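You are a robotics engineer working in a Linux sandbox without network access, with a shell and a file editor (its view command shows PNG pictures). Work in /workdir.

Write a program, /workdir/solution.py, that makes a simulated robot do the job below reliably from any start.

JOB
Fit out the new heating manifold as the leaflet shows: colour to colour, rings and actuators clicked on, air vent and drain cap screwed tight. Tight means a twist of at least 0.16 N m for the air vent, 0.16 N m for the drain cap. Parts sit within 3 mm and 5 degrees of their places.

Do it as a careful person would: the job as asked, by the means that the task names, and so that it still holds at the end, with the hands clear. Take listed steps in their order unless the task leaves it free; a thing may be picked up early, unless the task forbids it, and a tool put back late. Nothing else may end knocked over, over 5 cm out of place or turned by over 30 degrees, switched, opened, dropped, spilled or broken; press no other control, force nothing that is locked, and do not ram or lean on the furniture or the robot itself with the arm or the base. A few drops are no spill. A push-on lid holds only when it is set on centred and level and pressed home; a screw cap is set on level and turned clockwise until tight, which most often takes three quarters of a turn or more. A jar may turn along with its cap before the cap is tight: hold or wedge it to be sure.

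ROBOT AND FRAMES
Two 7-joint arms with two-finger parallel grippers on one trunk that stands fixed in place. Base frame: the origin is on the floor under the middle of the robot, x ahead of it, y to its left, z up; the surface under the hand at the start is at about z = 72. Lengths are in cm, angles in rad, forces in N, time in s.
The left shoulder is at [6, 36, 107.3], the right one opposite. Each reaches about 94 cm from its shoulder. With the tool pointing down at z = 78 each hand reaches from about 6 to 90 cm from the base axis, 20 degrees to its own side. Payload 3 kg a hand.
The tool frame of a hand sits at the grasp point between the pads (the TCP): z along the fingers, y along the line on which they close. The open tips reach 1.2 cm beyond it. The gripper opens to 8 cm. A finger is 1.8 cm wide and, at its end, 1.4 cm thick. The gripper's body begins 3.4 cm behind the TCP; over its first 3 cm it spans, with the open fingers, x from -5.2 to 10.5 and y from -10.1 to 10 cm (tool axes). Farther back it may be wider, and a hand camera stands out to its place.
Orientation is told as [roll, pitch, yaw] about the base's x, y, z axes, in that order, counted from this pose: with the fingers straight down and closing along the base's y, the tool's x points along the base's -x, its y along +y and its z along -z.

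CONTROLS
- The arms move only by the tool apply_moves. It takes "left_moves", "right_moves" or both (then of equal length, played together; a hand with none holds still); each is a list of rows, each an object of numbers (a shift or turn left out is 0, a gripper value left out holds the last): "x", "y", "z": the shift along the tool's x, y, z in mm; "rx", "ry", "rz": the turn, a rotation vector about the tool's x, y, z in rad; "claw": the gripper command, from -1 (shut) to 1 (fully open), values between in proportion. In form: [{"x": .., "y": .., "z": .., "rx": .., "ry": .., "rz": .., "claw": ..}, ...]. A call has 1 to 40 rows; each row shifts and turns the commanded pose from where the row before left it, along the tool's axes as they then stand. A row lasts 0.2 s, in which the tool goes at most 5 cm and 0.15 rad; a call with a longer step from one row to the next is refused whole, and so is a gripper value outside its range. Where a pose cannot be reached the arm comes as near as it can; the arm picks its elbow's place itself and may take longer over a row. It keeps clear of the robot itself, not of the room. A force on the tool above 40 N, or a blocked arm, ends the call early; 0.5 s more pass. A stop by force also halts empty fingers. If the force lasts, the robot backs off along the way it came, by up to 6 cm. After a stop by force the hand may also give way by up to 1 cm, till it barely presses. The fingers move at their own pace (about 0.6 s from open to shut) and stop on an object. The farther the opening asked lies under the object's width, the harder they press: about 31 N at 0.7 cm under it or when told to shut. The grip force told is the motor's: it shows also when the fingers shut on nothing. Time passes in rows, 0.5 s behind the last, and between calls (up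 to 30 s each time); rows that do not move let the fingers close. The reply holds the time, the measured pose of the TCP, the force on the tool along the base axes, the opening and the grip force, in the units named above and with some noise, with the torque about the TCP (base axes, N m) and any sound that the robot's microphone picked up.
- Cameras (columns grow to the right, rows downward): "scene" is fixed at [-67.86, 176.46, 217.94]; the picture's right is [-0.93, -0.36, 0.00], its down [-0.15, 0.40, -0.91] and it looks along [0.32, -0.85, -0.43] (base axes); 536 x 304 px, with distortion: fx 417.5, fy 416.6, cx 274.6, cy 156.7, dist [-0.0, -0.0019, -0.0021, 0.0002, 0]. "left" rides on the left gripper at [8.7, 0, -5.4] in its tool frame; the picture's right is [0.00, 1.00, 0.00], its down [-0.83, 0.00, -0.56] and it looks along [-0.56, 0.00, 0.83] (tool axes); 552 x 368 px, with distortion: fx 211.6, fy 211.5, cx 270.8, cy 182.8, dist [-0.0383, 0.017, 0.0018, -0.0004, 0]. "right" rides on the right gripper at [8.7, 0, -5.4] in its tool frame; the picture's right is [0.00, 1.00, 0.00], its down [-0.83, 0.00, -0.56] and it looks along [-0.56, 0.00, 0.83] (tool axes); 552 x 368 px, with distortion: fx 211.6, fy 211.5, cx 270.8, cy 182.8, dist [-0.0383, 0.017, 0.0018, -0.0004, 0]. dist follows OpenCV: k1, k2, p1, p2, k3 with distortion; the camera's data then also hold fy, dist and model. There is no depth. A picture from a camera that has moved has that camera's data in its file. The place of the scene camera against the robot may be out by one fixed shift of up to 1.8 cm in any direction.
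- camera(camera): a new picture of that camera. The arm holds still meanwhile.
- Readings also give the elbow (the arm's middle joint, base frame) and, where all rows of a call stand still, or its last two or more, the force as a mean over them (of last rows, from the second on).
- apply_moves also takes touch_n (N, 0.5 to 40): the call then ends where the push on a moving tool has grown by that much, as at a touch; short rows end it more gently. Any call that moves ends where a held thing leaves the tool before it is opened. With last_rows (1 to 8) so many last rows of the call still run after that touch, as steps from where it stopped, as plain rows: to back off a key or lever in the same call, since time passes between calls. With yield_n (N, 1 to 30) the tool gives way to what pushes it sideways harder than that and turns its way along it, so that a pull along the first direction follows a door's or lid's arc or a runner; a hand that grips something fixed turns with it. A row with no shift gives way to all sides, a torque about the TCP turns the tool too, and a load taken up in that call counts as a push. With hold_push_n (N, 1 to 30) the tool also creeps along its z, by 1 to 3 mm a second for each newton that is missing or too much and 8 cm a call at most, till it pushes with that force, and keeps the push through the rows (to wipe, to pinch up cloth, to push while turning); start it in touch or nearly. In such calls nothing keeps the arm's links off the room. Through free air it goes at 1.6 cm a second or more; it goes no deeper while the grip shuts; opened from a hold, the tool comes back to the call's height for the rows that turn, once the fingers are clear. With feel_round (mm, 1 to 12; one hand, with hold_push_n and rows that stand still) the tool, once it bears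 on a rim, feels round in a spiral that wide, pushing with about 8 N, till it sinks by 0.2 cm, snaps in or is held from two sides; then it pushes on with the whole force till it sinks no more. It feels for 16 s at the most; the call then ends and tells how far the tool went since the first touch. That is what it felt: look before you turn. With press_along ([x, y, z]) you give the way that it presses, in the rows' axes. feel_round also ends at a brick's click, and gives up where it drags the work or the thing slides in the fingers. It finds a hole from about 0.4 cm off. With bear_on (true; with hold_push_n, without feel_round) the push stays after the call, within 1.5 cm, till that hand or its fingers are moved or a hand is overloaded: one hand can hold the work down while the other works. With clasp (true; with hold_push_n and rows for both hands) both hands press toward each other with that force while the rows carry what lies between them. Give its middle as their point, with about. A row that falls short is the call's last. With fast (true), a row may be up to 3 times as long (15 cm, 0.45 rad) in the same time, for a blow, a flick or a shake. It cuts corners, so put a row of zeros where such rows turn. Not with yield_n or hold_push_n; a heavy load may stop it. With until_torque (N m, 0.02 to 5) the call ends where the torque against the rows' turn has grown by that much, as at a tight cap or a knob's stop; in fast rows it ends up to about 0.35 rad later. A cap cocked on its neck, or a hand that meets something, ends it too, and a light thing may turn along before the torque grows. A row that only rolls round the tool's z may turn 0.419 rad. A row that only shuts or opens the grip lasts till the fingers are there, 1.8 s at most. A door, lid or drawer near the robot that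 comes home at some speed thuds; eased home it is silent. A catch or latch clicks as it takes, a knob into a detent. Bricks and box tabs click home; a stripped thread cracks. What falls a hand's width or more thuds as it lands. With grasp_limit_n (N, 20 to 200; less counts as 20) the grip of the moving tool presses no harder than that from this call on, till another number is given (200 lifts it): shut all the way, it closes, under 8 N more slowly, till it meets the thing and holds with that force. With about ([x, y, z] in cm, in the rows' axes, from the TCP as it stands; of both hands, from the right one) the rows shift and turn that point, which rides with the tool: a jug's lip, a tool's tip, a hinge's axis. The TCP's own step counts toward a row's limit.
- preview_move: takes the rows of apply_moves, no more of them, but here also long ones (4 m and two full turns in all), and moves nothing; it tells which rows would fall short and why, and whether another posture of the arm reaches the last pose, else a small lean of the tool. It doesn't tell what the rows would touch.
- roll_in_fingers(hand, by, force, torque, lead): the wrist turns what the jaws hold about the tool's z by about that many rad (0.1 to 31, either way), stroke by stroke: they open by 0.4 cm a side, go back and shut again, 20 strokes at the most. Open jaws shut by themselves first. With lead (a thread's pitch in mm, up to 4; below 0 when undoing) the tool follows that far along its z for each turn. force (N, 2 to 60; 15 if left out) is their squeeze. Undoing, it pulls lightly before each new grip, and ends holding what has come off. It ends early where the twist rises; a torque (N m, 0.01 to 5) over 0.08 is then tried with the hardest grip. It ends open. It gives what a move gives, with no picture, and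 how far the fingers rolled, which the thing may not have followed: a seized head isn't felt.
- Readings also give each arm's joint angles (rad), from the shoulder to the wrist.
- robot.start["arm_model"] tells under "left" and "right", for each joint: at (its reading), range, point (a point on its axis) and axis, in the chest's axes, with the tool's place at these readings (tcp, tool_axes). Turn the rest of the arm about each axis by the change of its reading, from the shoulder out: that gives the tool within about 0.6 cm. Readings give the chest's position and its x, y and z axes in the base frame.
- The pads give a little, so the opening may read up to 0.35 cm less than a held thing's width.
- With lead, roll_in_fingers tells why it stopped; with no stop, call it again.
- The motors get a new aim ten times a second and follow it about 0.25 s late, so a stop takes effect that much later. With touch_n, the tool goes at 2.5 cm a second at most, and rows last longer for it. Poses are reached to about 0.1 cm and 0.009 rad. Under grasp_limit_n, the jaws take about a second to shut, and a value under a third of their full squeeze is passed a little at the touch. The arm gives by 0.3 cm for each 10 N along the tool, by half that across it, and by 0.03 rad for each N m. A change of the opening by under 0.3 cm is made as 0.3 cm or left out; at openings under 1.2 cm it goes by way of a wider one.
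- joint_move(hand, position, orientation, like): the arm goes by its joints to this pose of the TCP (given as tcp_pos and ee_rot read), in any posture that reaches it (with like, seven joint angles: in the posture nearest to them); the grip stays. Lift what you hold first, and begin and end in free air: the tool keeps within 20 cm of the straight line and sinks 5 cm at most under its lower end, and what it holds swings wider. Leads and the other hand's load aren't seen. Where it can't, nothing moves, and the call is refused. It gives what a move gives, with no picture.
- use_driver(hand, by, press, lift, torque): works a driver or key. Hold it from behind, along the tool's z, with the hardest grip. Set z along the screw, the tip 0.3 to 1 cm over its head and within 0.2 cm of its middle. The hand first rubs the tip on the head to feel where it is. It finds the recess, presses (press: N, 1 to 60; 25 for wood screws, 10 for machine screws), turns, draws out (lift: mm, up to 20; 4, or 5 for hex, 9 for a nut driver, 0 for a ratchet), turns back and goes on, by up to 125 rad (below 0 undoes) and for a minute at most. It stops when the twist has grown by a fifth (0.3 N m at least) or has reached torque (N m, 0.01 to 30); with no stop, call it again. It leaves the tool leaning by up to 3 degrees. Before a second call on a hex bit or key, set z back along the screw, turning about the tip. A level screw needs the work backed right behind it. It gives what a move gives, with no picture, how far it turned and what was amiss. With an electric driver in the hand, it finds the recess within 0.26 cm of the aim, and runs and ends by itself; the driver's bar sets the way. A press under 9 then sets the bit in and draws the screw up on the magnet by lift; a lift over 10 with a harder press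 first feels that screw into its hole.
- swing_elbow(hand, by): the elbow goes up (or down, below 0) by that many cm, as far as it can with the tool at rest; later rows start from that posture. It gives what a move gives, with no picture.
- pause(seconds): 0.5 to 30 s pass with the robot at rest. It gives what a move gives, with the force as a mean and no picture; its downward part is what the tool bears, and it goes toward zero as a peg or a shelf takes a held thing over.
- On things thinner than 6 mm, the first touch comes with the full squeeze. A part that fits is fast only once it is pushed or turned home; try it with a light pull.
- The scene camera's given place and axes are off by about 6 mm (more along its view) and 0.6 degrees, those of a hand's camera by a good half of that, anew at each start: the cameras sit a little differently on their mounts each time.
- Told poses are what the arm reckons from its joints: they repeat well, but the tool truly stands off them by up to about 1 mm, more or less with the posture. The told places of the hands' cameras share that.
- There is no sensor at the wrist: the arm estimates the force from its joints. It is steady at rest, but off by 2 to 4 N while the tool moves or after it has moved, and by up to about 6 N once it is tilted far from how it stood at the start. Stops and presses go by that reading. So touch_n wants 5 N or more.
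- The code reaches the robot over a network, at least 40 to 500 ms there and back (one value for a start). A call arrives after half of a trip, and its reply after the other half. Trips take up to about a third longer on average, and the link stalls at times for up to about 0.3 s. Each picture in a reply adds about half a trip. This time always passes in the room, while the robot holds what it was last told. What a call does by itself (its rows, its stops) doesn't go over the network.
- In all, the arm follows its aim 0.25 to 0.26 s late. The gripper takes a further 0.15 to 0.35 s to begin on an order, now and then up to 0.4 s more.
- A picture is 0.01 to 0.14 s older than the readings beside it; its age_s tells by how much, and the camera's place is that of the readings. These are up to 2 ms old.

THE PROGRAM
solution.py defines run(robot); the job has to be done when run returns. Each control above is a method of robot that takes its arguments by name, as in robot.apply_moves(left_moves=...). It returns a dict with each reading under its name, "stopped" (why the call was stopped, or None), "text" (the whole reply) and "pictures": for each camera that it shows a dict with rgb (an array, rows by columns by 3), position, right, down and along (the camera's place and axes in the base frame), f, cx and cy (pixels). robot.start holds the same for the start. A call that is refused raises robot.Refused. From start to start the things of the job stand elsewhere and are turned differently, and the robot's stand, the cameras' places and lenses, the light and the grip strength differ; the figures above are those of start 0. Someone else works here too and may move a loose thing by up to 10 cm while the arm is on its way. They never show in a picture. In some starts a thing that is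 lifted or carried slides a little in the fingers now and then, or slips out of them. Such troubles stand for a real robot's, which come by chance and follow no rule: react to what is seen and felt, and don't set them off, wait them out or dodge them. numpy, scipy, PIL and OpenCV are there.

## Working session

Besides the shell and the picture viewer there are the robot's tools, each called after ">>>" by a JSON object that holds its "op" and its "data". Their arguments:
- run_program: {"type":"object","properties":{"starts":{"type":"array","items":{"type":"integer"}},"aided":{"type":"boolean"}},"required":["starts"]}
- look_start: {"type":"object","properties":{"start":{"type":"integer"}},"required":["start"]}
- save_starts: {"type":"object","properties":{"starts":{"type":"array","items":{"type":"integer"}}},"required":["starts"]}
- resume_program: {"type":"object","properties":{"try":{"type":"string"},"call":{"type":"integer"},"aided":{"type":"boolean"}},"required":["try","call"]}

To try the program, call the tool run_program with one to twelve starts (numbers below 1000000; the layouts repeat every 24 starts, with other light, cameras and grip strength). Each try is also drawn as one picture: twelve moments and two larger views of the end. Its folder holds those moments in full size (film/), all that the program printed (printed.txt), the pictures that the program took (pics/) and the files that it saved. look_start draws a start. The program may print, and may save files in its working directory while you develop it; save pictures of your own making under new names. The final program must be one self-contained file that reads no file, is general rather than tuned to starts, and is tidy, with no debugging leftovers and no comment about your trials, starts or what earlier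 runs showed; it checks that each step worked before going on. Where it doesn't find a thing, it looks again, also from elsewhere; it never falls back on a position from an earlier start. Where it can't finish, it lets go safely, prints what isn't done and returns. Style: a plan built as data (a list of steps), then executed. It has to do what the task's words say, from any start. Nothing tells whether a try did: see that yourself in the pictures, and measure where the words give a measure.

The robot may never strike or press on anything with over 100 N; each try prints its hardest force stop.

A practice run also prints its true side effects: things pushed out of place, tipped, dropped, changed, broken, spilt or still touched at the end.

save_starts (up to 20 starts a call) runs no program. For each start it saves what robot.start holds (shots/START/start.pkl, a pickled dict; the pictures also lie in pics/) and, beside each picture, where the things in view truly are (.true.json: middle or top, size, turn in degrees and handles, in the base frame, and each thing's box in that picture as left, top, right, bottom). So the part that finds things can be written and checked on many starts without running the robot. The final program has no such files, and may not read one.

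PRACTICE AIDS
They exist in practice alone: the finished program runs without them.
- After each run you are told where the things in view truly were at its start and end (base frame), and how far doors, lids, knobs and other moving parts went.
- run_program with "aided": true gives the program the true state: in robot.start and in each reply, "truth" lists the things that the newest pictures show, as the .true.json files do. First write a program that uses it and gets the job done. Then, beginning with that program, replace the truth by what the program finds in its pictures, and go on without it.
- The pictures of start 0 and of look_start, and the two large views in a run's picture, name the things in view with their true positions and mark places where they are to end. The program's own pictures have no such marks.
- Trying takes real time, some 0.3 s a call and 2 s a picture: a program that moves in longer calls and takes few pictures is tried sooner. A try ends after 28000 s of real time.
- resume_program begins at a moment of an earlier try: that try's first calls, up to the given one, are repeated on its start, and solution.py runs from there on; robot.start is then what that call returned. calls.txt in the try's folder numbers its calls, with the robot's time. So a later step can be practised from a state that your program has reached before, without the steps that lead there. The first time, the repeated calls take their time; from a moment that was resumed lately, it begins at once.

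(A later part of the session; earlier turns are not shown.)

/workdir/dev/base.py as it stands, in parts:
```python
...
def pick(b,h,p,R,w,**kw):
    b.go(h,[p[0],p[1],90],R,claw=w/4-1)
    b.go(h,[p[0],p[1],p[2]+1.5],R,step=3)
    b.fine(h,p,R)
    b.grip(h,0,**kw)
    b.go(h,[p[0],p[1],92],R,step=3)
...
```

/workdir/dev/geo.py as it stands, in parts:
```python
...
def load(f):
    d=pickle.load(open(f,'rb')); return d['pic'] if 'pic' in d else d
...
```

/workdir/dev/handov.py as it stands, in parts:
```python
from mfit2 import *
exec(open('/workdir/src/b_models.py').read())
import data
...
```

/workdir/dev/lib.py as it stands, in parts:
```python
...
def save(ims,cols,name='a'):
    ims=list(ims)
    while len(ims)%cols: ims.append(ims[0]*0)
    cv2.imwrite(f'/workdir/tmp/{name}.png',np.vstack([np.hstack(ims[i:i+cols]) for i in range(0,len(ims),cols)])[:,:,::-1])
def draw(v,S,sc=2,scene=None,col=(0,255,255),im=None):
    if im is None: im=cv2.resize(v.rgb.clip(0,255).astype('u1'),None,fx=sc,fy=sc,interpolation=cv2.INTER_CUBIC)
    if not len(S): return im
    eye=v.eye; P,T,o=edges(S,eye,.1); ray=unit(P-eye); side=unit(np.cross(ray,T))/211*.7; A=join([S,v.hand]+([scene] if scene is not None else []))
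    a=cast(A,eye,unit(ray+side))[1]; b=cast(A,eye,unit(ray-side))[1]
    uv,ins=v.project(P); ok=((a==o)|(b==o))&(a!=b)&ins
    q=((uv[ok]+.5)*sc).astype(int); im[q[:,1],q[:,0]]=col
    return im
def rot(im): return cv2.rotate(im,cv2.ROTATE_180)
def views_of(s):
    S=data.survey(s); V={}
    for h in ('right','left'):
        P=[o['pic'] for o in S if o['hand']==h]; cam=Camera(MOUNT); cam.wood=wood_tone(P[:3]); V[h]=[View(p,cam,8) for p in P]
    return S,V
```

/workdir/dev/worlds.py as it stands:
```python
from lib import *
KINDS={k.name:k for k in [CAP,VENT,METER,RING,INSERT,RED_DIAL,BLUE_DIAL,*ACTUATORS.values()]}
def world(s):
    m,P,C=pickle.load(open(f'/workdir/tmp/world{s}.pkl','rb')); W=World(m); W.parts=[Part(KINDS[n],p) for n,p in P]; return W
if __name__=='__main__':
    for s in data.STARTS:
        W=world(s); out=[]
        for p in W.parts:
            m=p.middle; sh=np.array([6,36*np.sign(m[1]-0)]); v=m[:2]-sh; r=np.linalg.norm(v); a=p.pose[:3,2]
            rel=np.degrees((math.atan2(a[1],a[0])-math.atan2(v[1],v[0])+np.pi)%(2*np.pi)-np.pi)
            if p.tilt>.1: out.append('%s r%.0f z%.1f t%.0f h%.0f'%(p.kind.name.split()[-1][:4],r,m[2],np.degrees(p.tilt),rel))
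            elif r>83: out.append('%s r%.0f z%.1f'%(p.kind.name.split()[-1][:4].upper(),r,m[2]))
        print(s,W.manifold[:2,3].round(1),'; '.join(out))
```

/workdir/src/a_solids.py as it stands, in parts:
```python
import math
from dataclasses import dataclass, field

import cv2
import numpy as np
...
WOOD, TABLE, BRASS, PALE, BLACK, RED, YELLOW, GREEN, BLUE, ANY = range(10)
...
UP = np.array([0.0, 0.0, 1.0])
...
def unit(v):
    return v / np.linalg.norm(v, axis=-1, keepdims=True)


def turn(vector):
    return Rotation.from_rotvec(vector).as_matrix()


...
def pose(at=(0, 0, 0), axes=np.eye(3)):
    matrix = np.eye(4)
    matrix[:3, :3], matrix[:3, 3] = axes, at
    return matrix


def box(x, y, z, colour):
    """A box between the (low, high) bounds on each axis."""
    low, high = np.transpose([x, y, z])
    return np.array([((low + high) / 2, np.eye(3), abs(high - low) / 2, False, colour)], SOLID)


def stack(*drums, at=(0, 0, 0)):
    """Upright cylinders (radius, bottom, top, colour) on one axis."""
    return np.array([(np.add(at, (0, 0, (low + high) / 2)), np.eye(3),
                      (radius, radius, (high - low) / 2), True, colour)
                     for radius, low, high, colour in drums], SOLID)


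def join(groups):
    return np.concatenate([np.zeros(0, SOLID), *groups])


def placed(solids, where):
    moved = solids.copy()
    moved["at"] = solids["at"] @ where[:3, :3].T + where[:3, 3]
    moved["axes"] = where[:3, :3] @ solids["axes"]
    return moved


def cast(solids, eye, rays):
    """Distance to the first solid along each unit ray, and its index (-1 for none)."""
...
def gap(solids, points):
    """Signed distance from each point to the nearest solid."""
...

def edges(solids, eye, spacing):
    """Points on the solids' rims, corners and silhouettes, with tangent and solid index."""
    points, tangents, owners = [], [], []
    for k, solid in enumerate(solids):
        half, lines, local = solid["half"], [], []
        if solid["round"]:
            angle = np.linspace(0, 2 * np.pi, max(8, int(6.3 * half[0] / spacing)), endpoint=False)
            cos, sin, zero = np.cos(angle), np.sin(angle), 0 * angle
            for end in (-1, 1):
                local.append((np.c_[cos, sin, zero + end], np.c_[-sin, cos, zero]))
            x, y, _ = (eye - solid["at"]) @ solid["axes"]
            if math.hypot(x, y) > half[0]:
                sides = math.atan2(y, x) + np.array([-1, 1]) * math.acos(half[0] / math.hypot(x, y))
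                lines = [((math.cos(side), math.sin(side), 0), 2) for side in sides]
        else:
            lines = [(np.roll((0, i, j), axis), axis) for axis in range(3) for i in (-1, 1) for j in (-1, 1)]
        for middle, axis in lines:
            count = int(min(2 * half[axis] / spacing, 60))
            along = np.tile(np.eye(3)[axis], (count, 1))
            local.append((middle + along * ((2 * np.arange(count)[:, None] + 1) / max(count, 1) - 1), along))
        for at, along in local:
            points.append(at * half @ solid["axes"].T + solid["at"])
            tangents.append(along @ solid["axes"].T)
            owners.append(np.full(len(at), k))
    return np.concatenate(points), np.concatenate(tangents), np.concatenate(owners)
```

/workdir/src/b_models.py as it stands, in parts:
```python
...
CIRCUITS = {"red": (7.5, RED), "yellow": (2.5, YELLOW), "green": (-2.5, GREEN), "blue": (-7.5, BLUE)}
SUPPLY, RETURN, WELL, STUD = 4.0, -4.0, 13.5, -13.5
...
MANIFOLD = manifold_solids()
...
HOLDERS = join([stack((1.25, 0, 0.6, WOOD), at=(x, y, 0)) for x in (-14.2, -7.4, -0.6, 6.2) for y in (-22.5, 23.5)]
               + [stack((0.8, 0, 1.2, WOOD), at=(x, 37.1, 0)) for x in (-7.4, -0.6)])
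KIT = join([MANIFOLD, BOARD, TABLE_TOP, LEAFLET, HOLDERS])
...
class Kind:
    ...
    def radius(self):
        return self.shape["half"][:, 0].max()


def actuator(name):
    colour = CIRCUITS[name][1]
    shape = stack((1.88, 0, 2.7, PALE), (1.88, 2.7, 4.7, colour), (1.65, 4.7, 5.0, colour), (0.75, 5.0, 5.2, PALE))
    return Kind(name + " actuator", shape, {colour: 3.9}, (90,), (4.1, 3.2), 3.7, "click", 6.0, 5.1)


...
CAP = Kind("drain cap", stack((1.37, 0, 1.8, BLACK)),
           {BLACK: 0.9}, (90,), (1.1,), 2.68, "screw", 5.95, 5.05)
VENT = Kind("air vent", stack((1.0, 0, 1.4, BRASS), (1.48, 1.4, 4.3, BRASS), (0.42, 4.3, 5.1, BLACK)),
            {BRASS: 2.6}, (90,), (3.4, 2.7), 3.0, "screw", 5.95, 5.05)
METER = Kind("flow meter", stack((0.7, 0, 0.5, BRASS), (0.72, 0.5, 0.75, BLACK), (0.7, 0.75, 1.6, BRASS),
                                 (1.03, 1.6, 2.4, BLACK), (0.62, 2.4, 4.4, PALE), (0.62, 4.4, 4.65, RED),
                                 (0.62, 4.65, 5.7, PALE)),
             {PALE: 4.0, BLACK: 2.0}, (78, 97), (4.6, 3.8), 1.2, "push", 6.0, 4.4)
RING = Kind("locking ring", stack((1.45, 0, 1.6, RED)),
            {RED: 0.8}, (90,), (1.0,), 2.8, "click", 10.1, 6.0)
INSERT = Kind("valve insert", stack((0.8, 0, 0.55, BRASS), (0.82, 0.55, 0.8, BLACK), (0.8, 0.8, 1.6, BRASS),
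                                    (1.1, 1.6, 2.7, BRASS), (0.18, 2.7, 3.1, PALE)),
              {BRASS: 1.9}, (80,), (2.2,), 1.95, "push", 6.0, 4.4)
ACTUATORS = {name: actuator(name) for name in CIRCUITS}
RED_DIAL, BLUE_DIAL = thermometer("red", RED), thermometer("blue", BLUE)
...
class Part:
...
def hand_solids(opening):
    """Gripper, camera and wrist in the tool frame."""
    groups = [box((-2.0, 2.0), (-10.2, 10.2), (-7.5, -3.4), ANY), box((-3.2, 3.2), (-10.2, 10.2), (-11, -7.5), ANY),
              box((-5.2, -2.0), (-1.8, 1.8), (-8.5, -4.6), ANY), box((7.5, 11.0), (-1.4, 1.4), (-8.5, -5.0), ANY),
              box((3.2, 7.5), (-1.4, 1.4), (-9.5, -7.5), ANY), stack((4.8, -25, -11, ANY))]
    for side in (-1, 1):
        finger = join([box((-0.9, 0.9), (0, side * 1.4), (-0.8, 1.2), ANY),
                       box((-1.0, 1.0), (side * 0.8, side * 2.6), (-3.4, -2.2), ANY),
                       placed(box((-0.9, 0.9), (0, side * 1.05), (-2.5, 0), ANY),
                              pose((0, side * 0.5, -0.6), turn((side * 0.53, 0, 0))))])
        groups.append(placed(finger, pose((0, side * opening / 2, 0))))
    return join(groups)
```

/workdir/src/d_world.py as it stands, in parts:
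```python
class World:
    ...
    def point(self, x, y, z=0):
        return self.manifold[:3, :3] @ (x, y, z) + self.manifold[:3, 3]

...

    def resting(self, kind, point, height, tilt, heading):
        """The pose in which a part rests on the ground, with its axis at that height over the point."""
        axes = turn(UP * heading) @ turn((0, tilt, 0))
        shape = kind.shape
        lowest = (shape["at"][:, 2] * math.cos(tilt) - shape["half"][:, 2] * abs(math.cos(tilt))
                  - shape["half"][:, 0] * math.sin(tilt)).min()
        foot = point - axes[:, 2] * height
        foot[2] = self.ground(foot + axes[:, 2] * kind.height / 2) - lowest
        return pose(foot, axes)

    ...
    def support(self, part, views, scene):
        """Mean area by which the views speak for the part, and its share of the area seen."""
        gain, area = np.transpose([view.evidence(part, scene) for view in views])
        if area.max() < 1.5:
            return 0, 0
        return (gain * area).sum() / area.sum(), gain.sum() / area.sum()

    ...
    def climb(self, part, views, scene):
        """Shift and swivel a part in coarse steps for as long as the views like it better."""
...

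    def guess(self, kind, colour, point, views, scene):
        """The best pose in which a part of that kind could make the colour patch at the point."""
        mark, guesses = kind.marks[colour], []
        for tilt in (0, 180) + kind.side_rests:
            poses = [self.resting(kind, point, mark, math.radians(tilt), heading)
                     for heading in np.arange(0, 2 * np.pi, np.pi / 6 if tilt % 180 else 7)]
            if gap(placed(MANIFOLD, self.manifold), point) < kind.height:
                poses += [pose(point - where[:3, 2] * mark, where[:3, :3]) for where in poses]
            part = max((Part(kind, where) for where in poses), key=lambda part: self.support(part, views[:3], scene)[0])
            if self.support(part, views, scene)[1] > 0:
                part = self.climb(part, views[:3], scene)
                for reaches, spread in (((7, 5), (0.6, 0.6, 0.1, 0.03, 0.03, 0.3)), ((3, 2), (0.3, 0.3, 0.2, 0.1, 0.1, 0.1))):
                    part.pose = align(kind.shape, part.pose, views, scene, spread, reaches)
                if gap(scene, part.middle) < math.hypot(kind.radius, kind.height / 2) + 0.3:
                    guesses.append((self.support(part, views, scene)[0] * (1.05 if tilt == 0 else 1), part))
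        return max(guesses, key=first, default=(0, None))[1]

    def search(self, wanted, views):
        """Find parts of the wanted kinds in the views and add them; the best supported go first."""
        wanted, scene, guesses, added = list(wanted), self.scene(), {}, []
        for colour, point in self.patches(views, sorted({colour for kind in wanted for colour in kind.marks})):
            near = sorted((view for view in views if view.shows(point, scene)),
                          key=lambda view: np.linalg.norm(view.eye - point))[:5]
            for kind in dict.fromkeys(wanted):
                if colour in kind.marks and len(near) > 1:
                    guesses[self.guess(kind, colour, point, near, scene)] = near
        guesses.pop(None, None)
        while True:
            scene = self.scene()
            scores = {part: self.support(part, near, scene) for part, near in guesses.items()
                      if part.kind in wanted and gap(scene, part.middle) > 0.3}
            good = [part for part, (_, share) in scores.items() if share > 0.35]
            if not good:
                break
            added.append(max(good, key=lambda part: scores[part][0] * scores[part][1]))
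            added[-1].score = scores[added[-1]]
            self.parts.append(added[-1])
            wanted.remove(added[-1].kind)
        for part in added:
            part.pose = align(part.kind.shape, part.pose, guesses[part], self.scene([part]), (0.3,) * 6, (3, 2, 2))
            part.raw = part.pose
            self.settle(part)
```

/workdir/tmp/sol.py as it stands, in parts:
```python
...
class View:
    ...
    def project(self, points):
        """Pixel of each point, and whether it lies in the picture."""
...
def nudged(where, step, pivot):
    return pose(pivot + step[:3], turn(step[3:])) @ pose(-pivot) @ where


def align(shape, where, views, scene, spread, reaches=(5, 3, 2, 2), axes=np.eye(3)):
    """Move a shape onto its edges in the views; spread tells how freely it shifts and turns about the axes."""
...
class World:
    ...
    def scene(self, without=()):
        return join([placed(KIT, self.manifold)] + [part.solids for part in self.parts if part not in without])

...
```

```bash
cd /workdir; python3 - <<'E'
p='src/d_world.py'; s=open(p).read()
s=s.replace('''            added.append(max(good, key=lambda part: scores[part][0] * scores[part][1]))
''','''            added.append(max(good, key=lambda part: np.prod(scores[part]) * (0.4 if self.on_manifold(part.middle) else 1)))
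''')
s=s.replace('''    def resting(self''','''    def on_manifold(self, point):
        return gap(placed(MANIFOLD, self.manifold), point) < 2.5

    def resting(self''')
s=s.replace("if gap(placed(MANIFOLD, self.manifold), point) < kind.height:","if self.on_manifold(point):")
open(p,'w').write(s)
p='src/b_models.py'; s=open(p).read()
s=s.replace('''box((-5.2, -2.0), (-1.8, 1.8), (-8.5, -4.6), ANY), box((7.5, 11.0), (-1.4, 1.4), (-8.5, -5.0), ANY),
              box((3.2, 7.5), (-1.4, 1.4), (-9.5, -7.5), ANY), stack((4.8, -25, -11, ANY))]''','''box((-5.2, -2.0), (-1.8, 1.8), (-8.5, -4.6), ANY), box((3.2, 9.0), (-1.4, 1.4), (-9.5, -7.5), ANY),
              placed(box((-1.4, 1.4), (-1.4, 1.4), (-2.9, -0.1), ANY), pose((8.7, 0, -5.4), turn((0, -0.59, 0)))),
              stack((4.8, -25, -11, ANY))]''')
s=s.replace('''(80,), (2.2,), 1.95''','''(80,), (2.2, 2.5), 1.95''')
open(p,'w').write(s)
p='src/a_solids.py'; s=open(p).read()
s=s.replace('''from dataclasses import dataclass, field
''','''from dataclasses import dataclass, field
from functools import lru_cache
''')
s=s.replace('''def edges(''','''def skin(solids, spacing):
    """Points all over the solids' surfaces."""
    points = []
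    for solid in solids:
        grid = np.meshgrid(*[np.linspace(-1, 1, int(2 * half / spacing) + 2) for half in solid["half"]])
        grid = np.stack(grid, -1).reshape(-1, 3)
        grid = grid[abs(grid).max(1) == 1]
        if solid["round"]:
            grid[:, :2] /= np.maximum(1, np.hypot(grid[:, :1], grid[:, 1:2]))
        points.append(grid * solid["half"] @ solid["axes"].T + solid["at"])
    return np.concatenate(points)


def edges(''')
open(p,'w').write(s)
E
cat > src/e_planner.py <<'E'


# ---------------------------------------------------------------- choosing grips

SIGNS = {"right": -1, "left": 1}
DOWN = np.diag([-1.0, 1.0, -1.0])                       # tool axes with the fingers straight down
ARM_LENGTH, TOOL_LENGTH, WRIST_OFFSET = 71.9, 20.7, 8.8
ROLL_MIDDLE, ROLL_RANGE = 0.78, 2.55                    # of the last joint, counted away from the arm's side
SPINS = np.array([pose(axes=turn(UP * angle)) for angle in np.radians(np.arange(0, 360, 15))])
CELL, CORNER, CELLS = 0.15, np.array([35.0, -90.0]), np.array([560, 1200])
MARGINS = {0.15: 0, 0.3: 2.5, 0.45: 1.0, 0.75: 0.5}     # room round the hand -> cost of not having it
SPARE_OPENING = 1.1


def shoulder(side):
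    return np.array([6, 36 * SIGNS[side], 107.3])


def bearing(side, point):
    x, y, _ = point - shoulder(side)
    return math.atan2(y, x)


def posture(side, tools):
    """For each tool pose: the wrist's centre, the reach to spare and the roll of the last joint."""
    axis = tools[..., :3, 2]
    flange = tools[..., :3, 3] - TOOL_LENGTH * axis
    inward = unit(np.cross(axis, np.cross(shoulder(side) - flange, axis)))
    wrist, middle = flange + WRIST_OFFSET * inward, -SIGNS[side] * ROLL_MIDDLE
    roll = np.arctan2((inward * tools[..., :3, 1]).sum(-1), (inward * tools[..., :3, 0]).sum(-1))
    spare = ARM_LENGTH - np.linalg.norm(wrist - shoulder(side), axis=-1)
    return wrist, spare, (roll - middle + np.pi) % (2 * np.pi) - np.pi + middle


@lru_cache(maxsize=32)
def hand_points(opening):
    """Points on the fingers and on the rest of the hand, in the tool frame."""
    solids = hand_solids(opening)
    fingers = solids["at"][:, 2] > -3.4
    return skin(solids[fingers], 0.5), skin(solids[~fingers], 1.2)


def arm_points(side, tools, opening):
    """Points on the hand and under the wrist for each tool pose, lowered by the headroom they need."""
    fingers, body = hand_points(round(opening, 1))
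    points = np.r_[fingers, body] @ tools[:, :3, :3].swapaxes(1, 2) + tools[:, None, :3, 3]
    points[..., 2] -= np.r_[np.where(fingers[:, 2] > -1, 0.13, 0.3), np.full(len(body), 0.4)]
    wrist = posture(side, tools)[0]
    ahead = unit(wrist - shoulder(side))
    across = unit(np.cross(ahead, tools[:, :3, 2]))
    grid = np.stack(np.meshgrid(np.arange(-6, 4.1, 2), np.arange(-10, 10.1, 2)), -1).reshape(-1, 2)
    return np.concatenate([points, wrist[:, None] + grid @ np.stack([ahead, across], 1) - 6.2 * UP], 1)


def relief(solids, heights=None):
    """The height of the solids as seen from above, on top of the given heights."""
    heights = np.zeros(CELLS, np.float32) if heights is None else heights.copy()
    for solid in solids:
        extent = abs(solid["axes"][:2]) @ solid["half"]
        low, high = (np.clip((solid["at"][:2] + sign * extent - CORNER) // CELL + (sign > 0), 0, CELLS).astype(int)
                     for sign in (-1, 1))
        window, eye = heights[low[0]:high[0], low[1]:high[1]], solid["at"] + 1e4 * UP
        spots = (np.argwhere(np.ones_like(window)) + low + 0.5) * CELL + CORNER
        rays = unit(np.c_[spots - eye[:2], np.full(len(spots), -1e4)])
        top = eye[2] + cast(solid[None], eye, rays)[0] * rays[:, 2]
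        np.maximum(window, top.reshape(window.shape), out=window, casting="same_kind")
    return heights


def widened(heights, margin):
    steps = np.arange(-round(margin / CELL), round(margin / CELL) + 1) * CELL
    return cv2.dilate(heights, (np.hypot(steps, steps[:, None]) < margin + CELL / 2).astype(np.uint8))


def depth(points, *reliefs):
    """How far each set of points lies under each relief at the most."""
    cells = np.clip(((points[..., :2] - CORNER) / CELL).astype(int), 0, CELLS - 1) @ (CELLS[1], 1)
    return [(heights.ravel()[cells] - points[..., 2]).max(-1) for heights in reliefs]


@dataclass(eq=False)
class Grips:
    """Ways to hold a part: tool poses in its frame and their costs."""
    tools: np.ndarray
    costs: np.ndarray
    width: float
    opening: float

    def only(self, chosen):
        return Grips(self.tools[chosen], self.costs[chosen], self.width, self.opening)


@lru_cache(maxsize=None)
def side_grips(kind):
    """Grips across a part, at any lean to its axis and at any depth between the pads."""
    tools, costs = zip(*[(pose(UP * height, turn((0, lean, 0)) @ DOWN) @ pose(-UP * out), 0.3 * rank + cost)
                         for rank, height in enumerate(kind.grips)
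                         for out, cost in ((0.2, 0.05), (0.5, 0), (0.8, 0.4))
                         for lean in np.radians(np.arange(-180, 180, 7.5))])
    return Grips(np.array(tools), np.array(costs), kind.width, 2 * kind.girth + SPARE_OPENING)


@lru_cache(maxsize=None)
def end_grips(kind):
    """Grips on a lying part's two ends."""
    tools = [pose(UP * kind.height / 2, turn((way * np.pi / 2, 0, 0))) @ pose(-UP * out)
             for way in (-1, 1) for out in (0.2, 0.5, 0.8)]
    return Grips(np.array(tools), np.full(len(tools), 3.0), kind.height, kind.height + SPARE_OPENING)


@dataclass(eq=False)
class Transfer:
    """One carry: which hand takes which part, how, and where it leaves it."""
    cost: float
    side: str
    part: Part
    grips: Grips
    pick: np.ndarray
    place: np.ndarray
    target: np.ndarray   # the part's pose after the carry
    to_seat: bool


class Planner:
    """Finds carries that are in reach and keep the hand clear of everything but the part."""

    STROKE = 8           # a screwing stroke, in steps of SPINS

    def __init__(self, world, refused=()):
        self.world, self.refused, self.reliefs = world, refused, {}
        walls = [box((-40, 50), (way * 61, way * 100), (0, 28), ANY) for way in (-1, 1)]
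        self.fixed = relief(join([placed(join([KIT] + walls), world.manifold)]
                                 + [part.solids for part in world.parts if part.fitted]))

    def heights(self, without):
        """Reliefs of everything but these parts, one for each margin."""
        if without not in self.reliefs:
            loose = [part.solids for part in self.world.parts if not part.fitted and part not in without]
            heights = relief(join(loose), self.fixed)
            self.reliefs[without] = [widened(heights, margin) for margin in MARGINS]
        return self.reliefs[without]

    def rate(self, side, tools, grips, held, without):
        """Cost of coming straight down to each tool pose, round the held part; infinite where it can't be done."""
        _, spare, roll = posture(side, tools)
        roll = abs(roll + SIGNS[side] * ROLL_MIDDLE)
        lean = np.arccos(np.clip(-tools[..., 2, 2], -1, 1))
        costs = (lean / 0.6) ** 2 + 0.6 * np.maximum(2.5 - spare, 0) + 0.05 * roll ** 2 + 20 * tools[..., 2, 1] ** 2
        possible = (spare > 0.4) & (roll < ROLL_RANGE) & (lean < 1.05) & (abs(tools[..., 2, 1]) < 0.2)
        for other_side, tool in self.refused:
            possible &= (other_side != side) | (abs(tools - tool).max((-1, -2)) > 0.3)
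        costs[~possible] = np.inf
        if possible.any():
            tools, heights = tools[possible], self.heights(without)
            own, *others = depth(arm_points(side, tools, grips.opening), relief(held.solids), *heights)
            pads = hand_points(grips.width)[0] @ tools[:, :3, :3].swapaxes(1, 2) + tools[:, None, :3, 3]
            blocked = np.max([own, others[0], depth(pads, heights[0])[0] + 0.13], 0) > 0
            costs[possible] += np.where(blocked, np.inf, list(MARGINS.values()) @ (np.array(others) > 0))
        return costs

    def approach(self, side, grips, held, without, screwing=False):
        """For each grip: the cost of its best turn about the held part's axis, and that tool pose."""
        tools = held.pose @ SPINS[:, None] @ grips.tools
        costs = self.rate(side, tools, grips, held, without)
        if screwing:
            costs = 2 * np.max([np.roll(costs, step, 0) for step in range(self.STROKE + 1)], 0)
        return costs.min(0), tools[costs.argmin(0), np.arange(len(grips.costs))]

    def takes(self, side, grips, part, without):
        """The grips with which the hand can take the part, at their full cost, and the tool poses."""
        costs, tools = self.approach(side, grips, part, without)
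        chosen = np.isfinite(costs)
        return Grips(grips.tools, grips.costs + costs, grips.width, grips.opening).only(chosen), tools[chosen]

    def carry(self, side, part, grips, picks, target, to_seat):
        """The best transfer to the target with one of these grips, as a list of one or none."""
        if not len(picks):
            return []
        screwing = to_seat and part.kind.fastening == "screw"
        costs, places = self.approach(side, grips, Part(part.kind, target), (part,), screwing)
        best = np.argmin(costs + grips.costs)
        cost = costs[best] + grips.costs[best]
        return [Transfer(cost, side, part, grips.only([best]), picks[best], places[best], target, to_seat)][:int(cost < np.inf)]

    def direct(self, part, seat, without):
        return [transfer for side in SIGNS for transfer in
                self.carry(side, part, *self.takes(side, side_grips(part.kind), part, without), seat, True)]

    def spots(self, part, count=4):
        """The roomiest places on the board in front of the manifold, each well apart from the others."""
        points = np.array([self.world.point(x, y) for x in (-15.5, -14, -12.5) for y in np.arange(-34, 35, 1.5)])
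        others = join([placed(join([MANIFOLD, HOLDERS]), self.world.manifold)]
                      + [other.solids for other in self.world.parts if other is not part])
        room = gap(others, points + UP)
        worth = np.where(room > part.kind.radius + 1.2, np.minimum(room, 6.5) - 0.08 * abs(points[:, 1]), -np.inf)
        while count and worth.max() > -np.inf:
            best = points[np.argmax(worth)]
            worth[np.linalg.norm(points - best, axis=1) < 6] = -np.inf
            count -= 1
            yield best

    def set_down(self, side, part, grips, picks, lying=False):
        """Transfers that leave the part on a free spot, upright or with its top toward the robot."""
        return [transfer for spot in self.spots(part) for transfer in self.carry(
            side, part, grips, picks, self.world.resting(part.kind, spot, part.kind.height / 2, lying * np.pi / 2,
                                                         bearing(side, spot) + np.pi), False)]

    def aside(self, part, without):
        """Transfers that put the part on a free spot: upright if it can be done, else lying."""
        axis = part.pose[:3, 2]
        level = Part(part.kind, nudged(part.pose, np.r_[0, 0, 0, np.cross(axis, -UP) * axis[2]], part.middle))
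        ways = [(side_grips(part.kind), part, False), (side_grips(part.kind), part, True)]
        ways += [(end_grips(part.kind), level, True)] * int(abs(axis[2]) < 0.4)
        for grips, source, lying in ways:
            transfers = [transfer for side in SIGNS for transfer in
                         self.set_down(side, part, *self.takes(side, grips, source, without), lying)]
            if transfers:
                return transfers
        return []

    def unblock(self, part, involved=()):
        """Transfers that clear away a loose part that is in the way of taking this one."""
        loose = tuple(other for other in self.world.parts if not other.fitted)
        for wish in sorted(self.aside(part, loose), key=cheapest)[:1]:
            points = arm_points(wish.side, wish.pick[None], wish.grips.opening)
            for other in loose:
                if other not in involved + (part,) and depth(points, widened(relief(other.solids), 0.45))[0] > 0:
                    transfers = self.aside(other, (other,)) or self.unblock(other, involved + (part,))
                    if transfers:
                        return transfers
        return []

    def next_transfer(self, parts, seat):
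        """The next carry on the cheapest way of bringing one of the parts to the seat, or None."""
        transfers = [transfer for part in parts for transfer in self.direct(part, seat, (part,))]
        if all(transfer.cost > DETOUR for transfer in transfers):
            for part in parts:
                for transfer in sorted(self.aside(part, (part,)), key=cheapest)[:3]:
                    onward = self.direct(Part(part.kind, transfer.target), seat, (part,))
                    transfer.cost = DETOUR + (transfer.cost + min(map(cheapest, onward), default=20)) / 2
                    transfers.append(transfer)
        for part in parts:
            transfers = transfers or self.unblock(part)
        return min(transfers, key=cheapest, default=None)


DETOUR = 3.0


def cheapest(transfer):
    return transfer.cost
E
python3 - <<'E'
p='/workdir/src/b_models.py'; s=open(p).read()
s=s.replace('''        return self.shape["half"][:, 0].max()
''','''        return self.shape["half"][:, 0].max()

    @property
    def girth(self):
        """The largest radius near the heights at which it is gripped."""
        near = abs(self.shape["at"][:, 2] - self.grips[0]) < self.shape["half"][:, 2] + 0.5
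        return self.shape["half"][near, 0].max()
''')
open(p,'w').write(s)
E
cat > dev/t5.py <<'E'
from worlds import *
PORTS=[y for y,_ in CIRCUITS.values()]
PLAN=[(CAP,RETURN,STUD),(VENT,SUPPLY,STUD)]+[(k,x,y) for k,x in ((METER,SUPPLY),(RING,SUPPLY),(INSERT,RETURN)) for y in PORTS]+[(ACTUATORS[n],RETURN,y) for n,(y,_) in CIRCUITS.items()]+[(RED_DIAL,SUPPLY,WELL),(BLUE_DIAL,RETURN,WELL)]
def lean(T): return np.degrees(np.arccos(np.clip(-T[2,2],-1,1)))
def sim(s,verbose):
    W=world(s); n=0; t0=time.time(); notes=[]
    for kind,x,y in PLAN:
        seat=pose(W.point(x,y,kind.seat))
        for k in range(6):
            P=Planner(W); t=P.next_transfer([p for p in W.parts if p.kind is kind and not p.fitted],seat)
            if t is None: notes.append('NONE '+kind.name); break
            G=t.grips.tools[0]; n+=1
            line='%s %s %s c%.1f pick l%.0f sp%.1f place l%.0f sp%.1f roll %.1f w%.1f z%.1f'%(t.part.kind.name,t.side[0],'SEAT' if t.to_seat else 'to %s t%.0f'%(t.target[:2,3].round(),np.degrees(Part(kind,t.target).tilt)),t.cost,lean(t.pick),posture(t.side,t.pick)[1],lean(t.place),posture(t.side,t.place)[1],posture(t.side,t.place)[2],t.grips.width,G[2,3])
            if verbose: print('  ',line)
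            elif (t.to_seat and t.cost>5) or t.part.kind is not kind or Part(kind,t.target).tilt>.1 or t.cost>10: notes.append(line)
            t.part.pose=t.target; t.part.fitted=t.to_seat
            if t.to_seat: break
        else: notes.append('LOOP '+kind.name)
    print(s,'transfers',n,'%.0fs'%(time.time()-t0)); [print('    ',x) for x in notes]; sys.stdout.flush()
if __name__=='__main__':
    v=sys.argv[1]=='v'
    for s in map(int,sys.argv[1+v:]): sim(s,v)
E
cd dev; export OMP_NUM_THREADS=1; (python3 t2.py 18 | head -0; true) > /dev/null 2>&1 & python3 t5.py v 0; wait
```

```text
   drain cap r SEAT c0.7 pick l15 sp16.6 place l15 sp7.7 roll 1.9 w2.7 z1.6
   air vent r to [67.  1.] t90 c5.6 pick l0 sp2.6 place l0 sp11.7 roll -0.0 w3.0 z3.4
   air vent l to [63.  6.] t0 c4.9 pick l45 sp14.0 place l45 sp23.0 roll -0.6 w3.0 z3.8
   air vent r SEAT c0.4 pick l7 sp11.0 place l8 sp2.4 roll 1.4 w3.0 z3.9
   flow meter l SEAT c0.9 pick l22 sp5.0 place l23 sp3.1 roll -0.5 w1.2 z5.1
   flow meter r SEAT c0.8 pick l15 sp13.8 place l15 sp1.9 roll 0.1 w1.2 z5.1
   flow meter r SEAT c0.4 pick l15 sp17.7 place l15 sp2.6 roll 0.8 w1.2 z5.1
   flow meter r SEAT c0.1 pick l8 sp2.5 place l8 sp2.7 roll 0.5 w1.2 z5.1
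   locking ring l SEAT c1.3 pick l23 sp14.5 place l23 sp3.0 roll -0.5 w2.8 z1.7
   locking ring l to [63.  6.] t0 c3.7 pick l0 sp15.8 place l0 sp14.5 roll -0.5 w2.8 z1.5
   locking ring r SEAT c1.4 pick l15 sp13.2 place l15 sp1.5 roll 0.4 w2.8 z1.8
   valve insert l to [63.  6.] t0 c0.0 pick l0 sp8.9 place l0 sp14.8 roll -0.5 w1.9 z2.7
   locking ring l to [ 63. -15.] t0 c6.8 pick l24 sp1.6 place l38 sp10.8 roll 0.5 w2.8 z1.6
   locking ring r SEAT c0.8 pick l15 sp22.3 place l15 sp3.2 roll 0.5 w2.8 z1.8
   valve insert l SEAT c0.3 pick l0 sp3.4 place l0 sp3.7 roll -0.9 w1.9 z3.0
   valve insert r SEAT c0.3 pick l0 sp9.0 place l0 sp4.1 roll 0.9 w1.9 z3.0
   valve insert l SEAT c1.1 pick l15 sp5.4 place l15 sp3.2 roll -0.5 w1.9 z3.3
   valve insert r SEAT c1.1 pick l15 sp2.5 place l15 sp11.5 roll 0.8 w1.9 z3.3
   red actuator r SEAT c0.1 pick l8 sp9.5 place l8 sp3.8 roll 0.8 w3.7 z4.6
   yellow actuator r to [63. -6.] t0 c5.1 pick l30 sp14.2 place l60 sp10.6 roll 1.2 w3.7 z3.5
   yellow actuator r SEAT c0.0 pick l0 sp15.5 place l0 sp4.3 roll 0.9 w3.7 z4.6
   green actuator r SEAT c0.1 pick l8 sp2.9 place l8 sp8.3 roll 0.7 w3.7 z4.6
   blue actuator r SEAT c0.0 pick l0 sp14.4 place l0 sp8.0 roll 0.7 w3.7 z4.6
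   red thermometer l SEAT c0.8 pick l15 sp7.8 place l15 sp2.5 roll -0.8 w3.5 z3.0
   blue thermometer l SEAT c0.0 pick l0 sp16.1 place l0 sp6.1 roll -0.7 w3.5 z2.8
0 transfers 25 30s
     NONE locking ring
```

```bash
cd /workdir/dev; export OMP_NUM_THREADS=1; cat > t6.py <<'E'
from worlds import *
s=int(sys.argv[1]); W=world(s)
for p in W.parts:
    if p.middle[0]>85 and p.middle[1]>0:
        print(p.kind.name,p.middle.round(1),np.degrees(p.tilt).round())
        P=Planner(W); loose=tuple(W.parts); g=side_grips(p.kind)
        for wo in (loose,(p,)):
            G,picks=P.takes('left',g,p,wo); print('  takes',len(picks),G.costs.min() if len(picks) else None)
        tools=(p.pose@SPINS[:,None]@g.tools).reshape(-1,4,4)
        _,sp,roll=posture('left',tools); ok=(sp>.4)&(tools[:,2,2]<-.5)&(abs(tools[:,2,1])<.2)&(abs(roll+.78)<2.55); tools=tools[ok]
        pts=arm_points('left',tools,g.opening); H=P.heights(loose)[0]; nf=len(hand_points(round(g.opening,1))[0]); nb=len(hand_points(round(g.opening,1))[1])
        d=np.array([depth(pts[:,:nf],H)[0],depth(pts[:,nf:nf+nb],H)[0],depth(pts[:,nf+nb:],H)[0],depth(pts,relief(p.solids))[0]]).T
        for i in np.argsort(d.max(1))[:5]: print('   ',d[i].round(2),'lean %.0f'%np.degrees(np.arccos(-tools[i,2,2])),'roll %.1f'%posture('left',tools[i])[2],'sp %.1f'%posture('left',tools[i])[1],tools[i,:3,3].round(1))
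E
python3 t6.py 0
```

```text
locking ring [90.2 26.1 73.1] 13.0
  takes 7 3.0010465976042666
  takes 0 None
    [-0.22 -0.88 -8.16 -3.02] lean 24 roll 0.2 sp 1.6 [89.9 26.1 74. ]
    [-0.22 -2.74 -8.16 -3.02] lean 24 roll -3.0 sp 1.6 [89.9 26.1 74. ]
    [-0.12 -2.47 -7.88 -2.78] lean 24 roll -3.0 sp 1.4 [90.  26.1 73.7]
    [-0.12 -0.61 -7.88 -2.78] lean 24 roll 0.2 sp 1.4 [90.  26.1 73.7]
    [-0.1  -1.81 -5.76 -3.01] lean 32 roll -3.0 sp 2.8 [89.8 26.1 74. ]
locking ring [90.7 19.  72.8] 0.0
  takes 0 None
  takes 0 None
    [ 0.8   0.66 -3.02 -3.55] lean 38 roll -2.9 sp 1.8 [90.2 19.  73.6]
    [ 0.83  0.58 -4.38 -3.14] lean 30 roll -0.6 sp 0.5 [90.4 19.2 73.7]
    [ 0.92 -0.29 -2.2  -3.14] lean 30 roll -2.9 sp 0.9 [90.3 19.  73.7]
    [ 0.92  1.09 -2.2  -3.14] lean 30 roll 0.2 sp 0.9 [90.3 19.  73.7]
    [ 1.25  0.9  -2.77 -3.31] lean 38 roll -2.9 sp 1.5 [90.4 19.  73.4]
```

```bash
cd /workdir/dev; export OMP_NUM_THREADS=1; cat > t7.py <<'E'
from worlds import *
ims=[]
for s in map(int,sys.argv[1:]):
    S,V=views_of(s); m,P,C=pickle.load(open(f'/workdir/tmp/world{s}.pkl','rb')); W=world(s)
    v=V['left'][4]; v.camera=C['left']
    im=draw(v,W.scene(),sc=4); c=(v.project(W.point(11,25,0))[0]*4).astype(int)
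    im=np.pad(im,((400,400),(400,400),(0,0))); ims.append(rot(im[c[1]+400-200:c[1]+400+200,c[0]+400-330:c[0]+400+330]))
save(ims,2)
E
python3 t7.py 0 25 9 16 11 7
```

```text
(no output)
```

View /workdir/tmp/a.png

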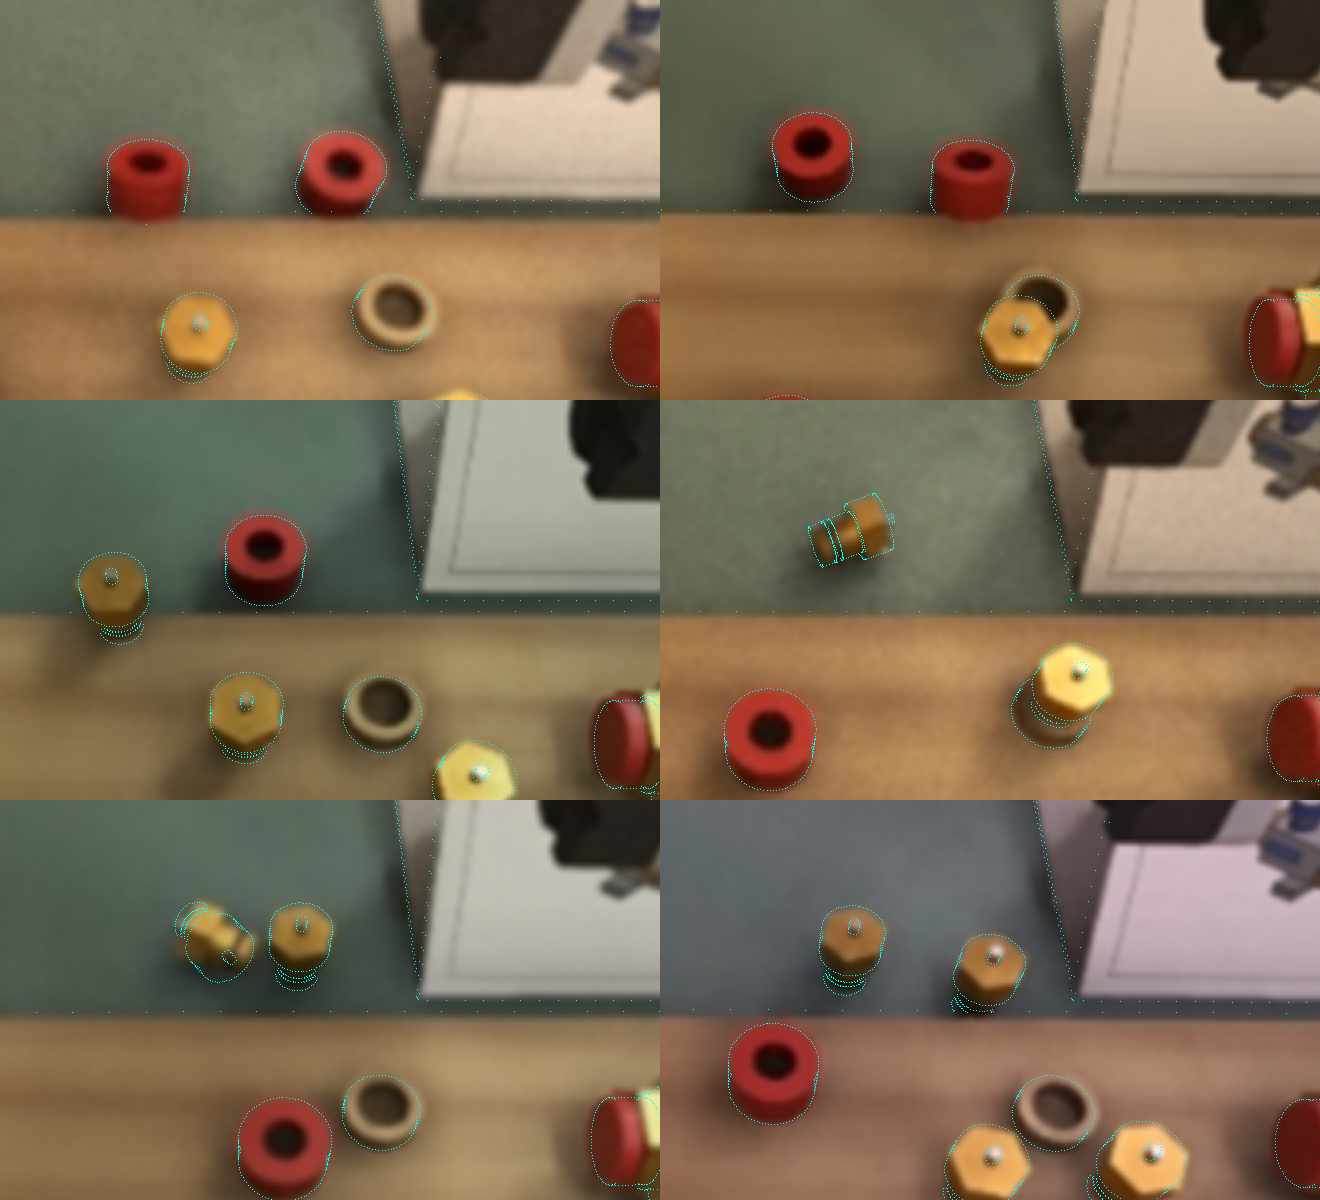

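```bash
cd /workdir; python3 - <<'E'
p='src/d_world.py'; s=open(p).read()
old=s[s.index("    def guess(self"):s.index("    def search(self")]
new='''    def fit(self, part, views, scene):
        """The part as it suits the views best near its pose; one that lies is also tried end for end."""
        part, fits = self.climb(part, views[:3], scene), []
        trials = [part.pose]
        if 1.2 < part.tilt < 1.9:
            trials.append(nudged(part.pose, np.pi * np.eye(6)[5], part.middle))
        for where in trials:
            for reaches, spread in (((7, 5), (0.6, 0.6, 0.1, 0.03, 0.03, 0.3)), ((3, 2), (0.3, 0.3, 0.2, 0.1, 0.1, 0.1))):
                where = align(part.kind.shape, where, views, scene, spread, reaches)
            fits.append((self.support(Part(part.kind, where), views, scene)[0], Part(part.kind, where)))
        return max(fits, key=first)

    def guess(self, kind, colour, point, views, scene):
        """The best pose in which a part of that kind could make the colour patch at the point."""
        mark, guesses = kind.marks[colour], []
        for tilt in (0, 180) + kind.side_rests:
            poses = [self.resting(kind, point, mark, math.radians(tilt), heading)
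                     for heading in np.arange(0, 2 * np.pi, np.pi / 6 if tilt % 180 else 7)]
            if self.on_manifold(point):
                poses += [pose(point - where[:3, 2] * mark, where[:3, :3]) for where in poses]
            part = max((Part(kind, where) for where in poses), key=lambda part: self.support(part, views[:3], scene)[0])
            if self.support(part, views, scene)[1] > 0:
                gain, part = self.fit(part, views, scene)
                if gap(scene, part.middle) < math.hypot(kind.radius, kind.height / 2) + 0.3:
                    guesses.append((gain * (1.05 if tilt == 0 else 1), part))
        return max(guesses, key=first, default=(0, None))[1]

'''
s=s.replace(old,new); open(p,'w').write(s)
p='src/e_planner.py'; s=open(p).read()
s=s.replace("lean < 1.05","lean < 0.95"); open(p,'w').write(s)
E
cd dev; export OMP_NUM_THREADS=1; (python3 t2.py 11 18; python3 t5.py 25 2 3 4 5 6 7 8 9 34 ) > ../tmp/o1 2>&1 & sleep 75; python3 t5.py 11 12 13 14 15 16 17 18 19 > ../tmp/o2 2>&1; wait; cat ../tmp/o1 ../tmp/o2
```

```text
11 35s
   (no truth) blue actuator [ 70.6 -39.3  74.8] tilt 90 [17.59  0.86]
   (no truth) air vent [ 83.9 -33.9  74.4] tilt 90 [9.89 0.79]
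   (no truth) locking ring [83.4 26.3 73.7] tilt 0 [6.27 0.8 ]
   (no truth) drain cap [ 73.2 -29.2  73.8] tilt 0 [4.52 0.62]
   n 20 xy err med 0.04 max 0.18 min share 0.51
18 35s
   (no truth) air vent [ 82.8 -29.7  74.4] tilt 90 [9.13 0.73]
   (no truth) locking ring [88.  31.7 73.7] tilt 0 [6.22 0.8 ]
   (no truth) drain cap [ 67.4 -30.1  73.8] tilt 0 [3.54 0.52]
   n 20 xy err med 0.05 max 0.12 min share 0.51
25 transfers 26 29s
     air vent r to [65.  9.] t90 c7.2 pick l0 sp2.4 place l0 sp7.8 roll 1.6 w5.1 z2.5
     valve insert l to [63. 31.] t0 c0.0 pick l0 sp5.9 place l0 sp22.0 roll -0.8 w1.9 z2.7
     yellow actuator l to [66.  5.] t90 c5.8 pick l15 sp4.7 place l15 sp10.1 roll -0.0 w3.7 z3.1
2 transfers 22 20s
     yellow actuator l to [65. -7.] t90 c4.8 pick l0 sp6.5 place l0 sp10.4 roll 0.0 w3.7 z4.1
3 transfers 23 28s
     valve insert l to [63.  6.] t0 c0.4 pick l15 sp2.8 place l15 sp18.3 roll -0.9 w1.9 z2.7
     yellow actuator r to [65.  8.] t90 c4.9 pick l0 sp22.6 place l0 sp9.9 roll 3.1 w3.7 z4.1
4 transfers 30 41s
     flow meter r to [65. -0.] t0 c0.0 pick l0 sp13.7 place l0 sp11.1 roll 0.8 w1.2 z5.1
     flow meter r to [65. 13.] t0 c0.1 pick l8 sp2.5 place l8 sp5.0 roll 0.8 w1.2 z5.1
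     air vent r to [ 66. -31.] t90 c7.8 pick l15 sp8.2 place l30 sp20.4 roll 1.3 w5.1 z2.5
     valve insert l to [65.  5.] t90 c14.1 pick l25 sp0.5 place l15 sp9.9 roll 0.0 w1.9 z2.1
     red actuator r to [65. 15.] t90 c5.1 pick l6 sp4.3 place l8 sp8.0 roll 3.1 w3.7 z4.2
     yellow actuator r to [65.  7.] t90 c4.9 pick l0 sp16.2 place l0 sp10.1 roll -0.0 w3.7 z4.1
5 transfers 25 32s
     yellow actuator r to [65.  7.] t90 c4.9 pick l0 sp17.6 place l0 sp10.1 roll 3.1 w3.7 z4.1
     green actuator r to [65.  7.] t90 c5.1 pick l0 sp1.6 place l0 sp10.1 roll -0.0 w3.7 z4.1
     blue actuator r to [65.  7.] t90 c4.9 pick l0 sp12.1 place l0 sp10.1 roll 3.1 w3.7 z4.1
6 transfers 23 25s
     air vent r to [65. 17.] t90 c5.7 pick l0 sp10.8 place l0 sp3.5 roll -0.0 w3.0 z3.4
     air vent r SEAT c5.5 pick l52 sp11.6 place l38 sp4.6 roll 1.3 w3.0 z3.8
     red actuator r to [65. 14.] t90 c4.9 pick l0 sp6.8 place l0 sp6.2 roll 3.1 w3.7 z4.1
7 transfers 25 34s
     air vent r to [65.  9.] t90 c7.6 pick l15 sp3.4 place l0 sp8.0 roll -1.6 w5.1 z2.5
8 transfers 26 31s
     air vent r to [ 66. -18.] t90 c7.8 pick l16 sp6.5 place l0 sp19.6 roll 1.6 w5.1 z2.5
9 transfers 29 38s
     air vent r to [65. 12.] t90 c8.6 pick l15 sp6.4 place l15 sp0.7 roll -0.0 w3.0 z2.6
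     valve insert l to [63.  6.] t0 c0.9 pick l23 sp3.0 place l23 sp20.0 roll -0.7 w1.9 z2.7
     valve insert l to [65. 13.] t0 c0.1 pick l7 sp3.1 place l8 sp18.2 roll -0.8 w1.9 z2.7
     red actuator r to [65.  7.] t90 c6.2 pick l0 sp6.2 place l0 sp8.7 roll 1.6 w5.2 z2.6
     yellow actuator r to [65.  7.] t90 c4.9 pick l0 sp19.4 place l0 sp10.2 roll -0.0 w3.7 z4.1
     red thermometer l to [ 64. -13.] t90 c4.9 pick l0 sp9.5 place l0 sp5.6 roll -0.0 w3.5 z2.2
34 transfers 27 35s
     air vent r to [66.  1.] t90 c7.3 pick l15 sp3.5 place l0 sp11.9 roll 1.6 w5.1 z2.5
     valve insert l to [66.  5.] t90 c14.0 pick l25 sp0.9 place l15 sp8.6 roll -0.0 w1.9 z2.1
     red actuator r to [66.  1.] t90 c4.9 pick l0 sp4.7 place l0 sp13.4 roll 3.1 w3.7 z4.1
11 transfers 26 36s
     air vent r to [65.  7.] t90 c7.5 pick l0 sp1.8 place l0 sp8.7 roll -1.6 w5.1 z2.5
     NONE valve insert
     green actuator r to [65. 14.] t90 c4.8 pick l8 sp3.7 place l8 sp8.9 roll -0.0 w3.7 z4.2
     blue actuator r to [65. 14.] t90 c4.9 pick l0 sp13.4 place l0 sp6.5 roll -0.0 w3.7 z4.1
12 transfers 24 31s
     flow meter r to [63.  8.] t0 c0.0 pick l0 sp10.8 place l0 sp7.6 roll 0.8 w1.2 z5.1
     air vent r to [65.  4.] t90 c6.6 pick l0 sp4.8 place l0 sp11.4 roll -0.0 w3.0 z3.4
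     air vent r SEAT c7.1 pick l52 sp18.6 place l38 sp0.7 roll 1.4 w3.0 z3.8
     green actuator r to [66.  1.] t90 c5.1 pick l8 sp2.2 place l7 sp11.1 roll 3.1 w3.7 z4.0
13 transfers 23 31s
     red actuator r to [66.  2.] t90 c4.8 pick l0 sp5.7 place l0 sp13.1 roll -0.0 w3.7 z4.1
14 transfers 24 29s
     red actuator r to [67.  1.] t90 c5.2 pick l15 sp9.4 place l15 sp5.9 roll -0.0 w3.7 z3.1
15 transfers 22 21s
     red thermometer l to [65.  6.] t90 c4.9 pick l0 sp6.6 place l0 sp15.9 roll -0.0 w3.5 z2.2
16 transfers 25 36s
     air vent r to [ 66. -36.] t90 c7.4 pick l0 sp6.3 place l0 sp22.0 roll 1.6 w5.1 z2.5
     NONE valve insert
     red actuator r to [65.  7.] t90 c4.8 pick l0 sp6.4 place l0 sp10.3 roll 0.0 w3.7 z4.1
     yellow actuator r to [65.  7.] t90 c4.9 pick l8 sp18.3 place l8 sp7.7 roll 0.0 w3.7 z4.0
17 transfers 23 29s
     green actuator r to [65. 14.] t90 c4.9 pick l8 sp2.7 place l8 sp8.7 roll -0.0 w3.7 z4.2
18 transfers 26 32s
     red actuator r to [ 66. -13.] t90 c1.2 pick l8 sp5.1 place l8 sp20.8 roll -0.0 w3.7 z3.3
     air vent r to [ 66. -31.] t90 c7.2 pick l0 sp2.6 place l0 sp21.7 roll 1.6 w5.1 z2.5
     green actuator r to [65.  8.] t90 c4.9 pick l8 sp2.4 place l7 sp7.5 roll -0.0 w3.7 z4.0
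19 transfers 28 47s
     red actuator r to [63. -7.] t0 c0.0 pick l0 sp7.7 place l0 sp15.6 roll 0.8 w3.7 z4.6
     flow meter r to [63. 13.] t0 c0.1 pick l8 sp2.8 place l8 sp6.6 roll 0.8 w1.2 z5.1
     air vent r to [ 66. -18.] t90 c5.7 pick l0 sp3.2 place l0 sp20.3 roll 0.0 w3.0 z3.4
     green actuator r to [67.  1.] t90 c5.3 pick l0 sp0.8 place l0 sp12.5 roll 0.0 w3.7 z4.1
```

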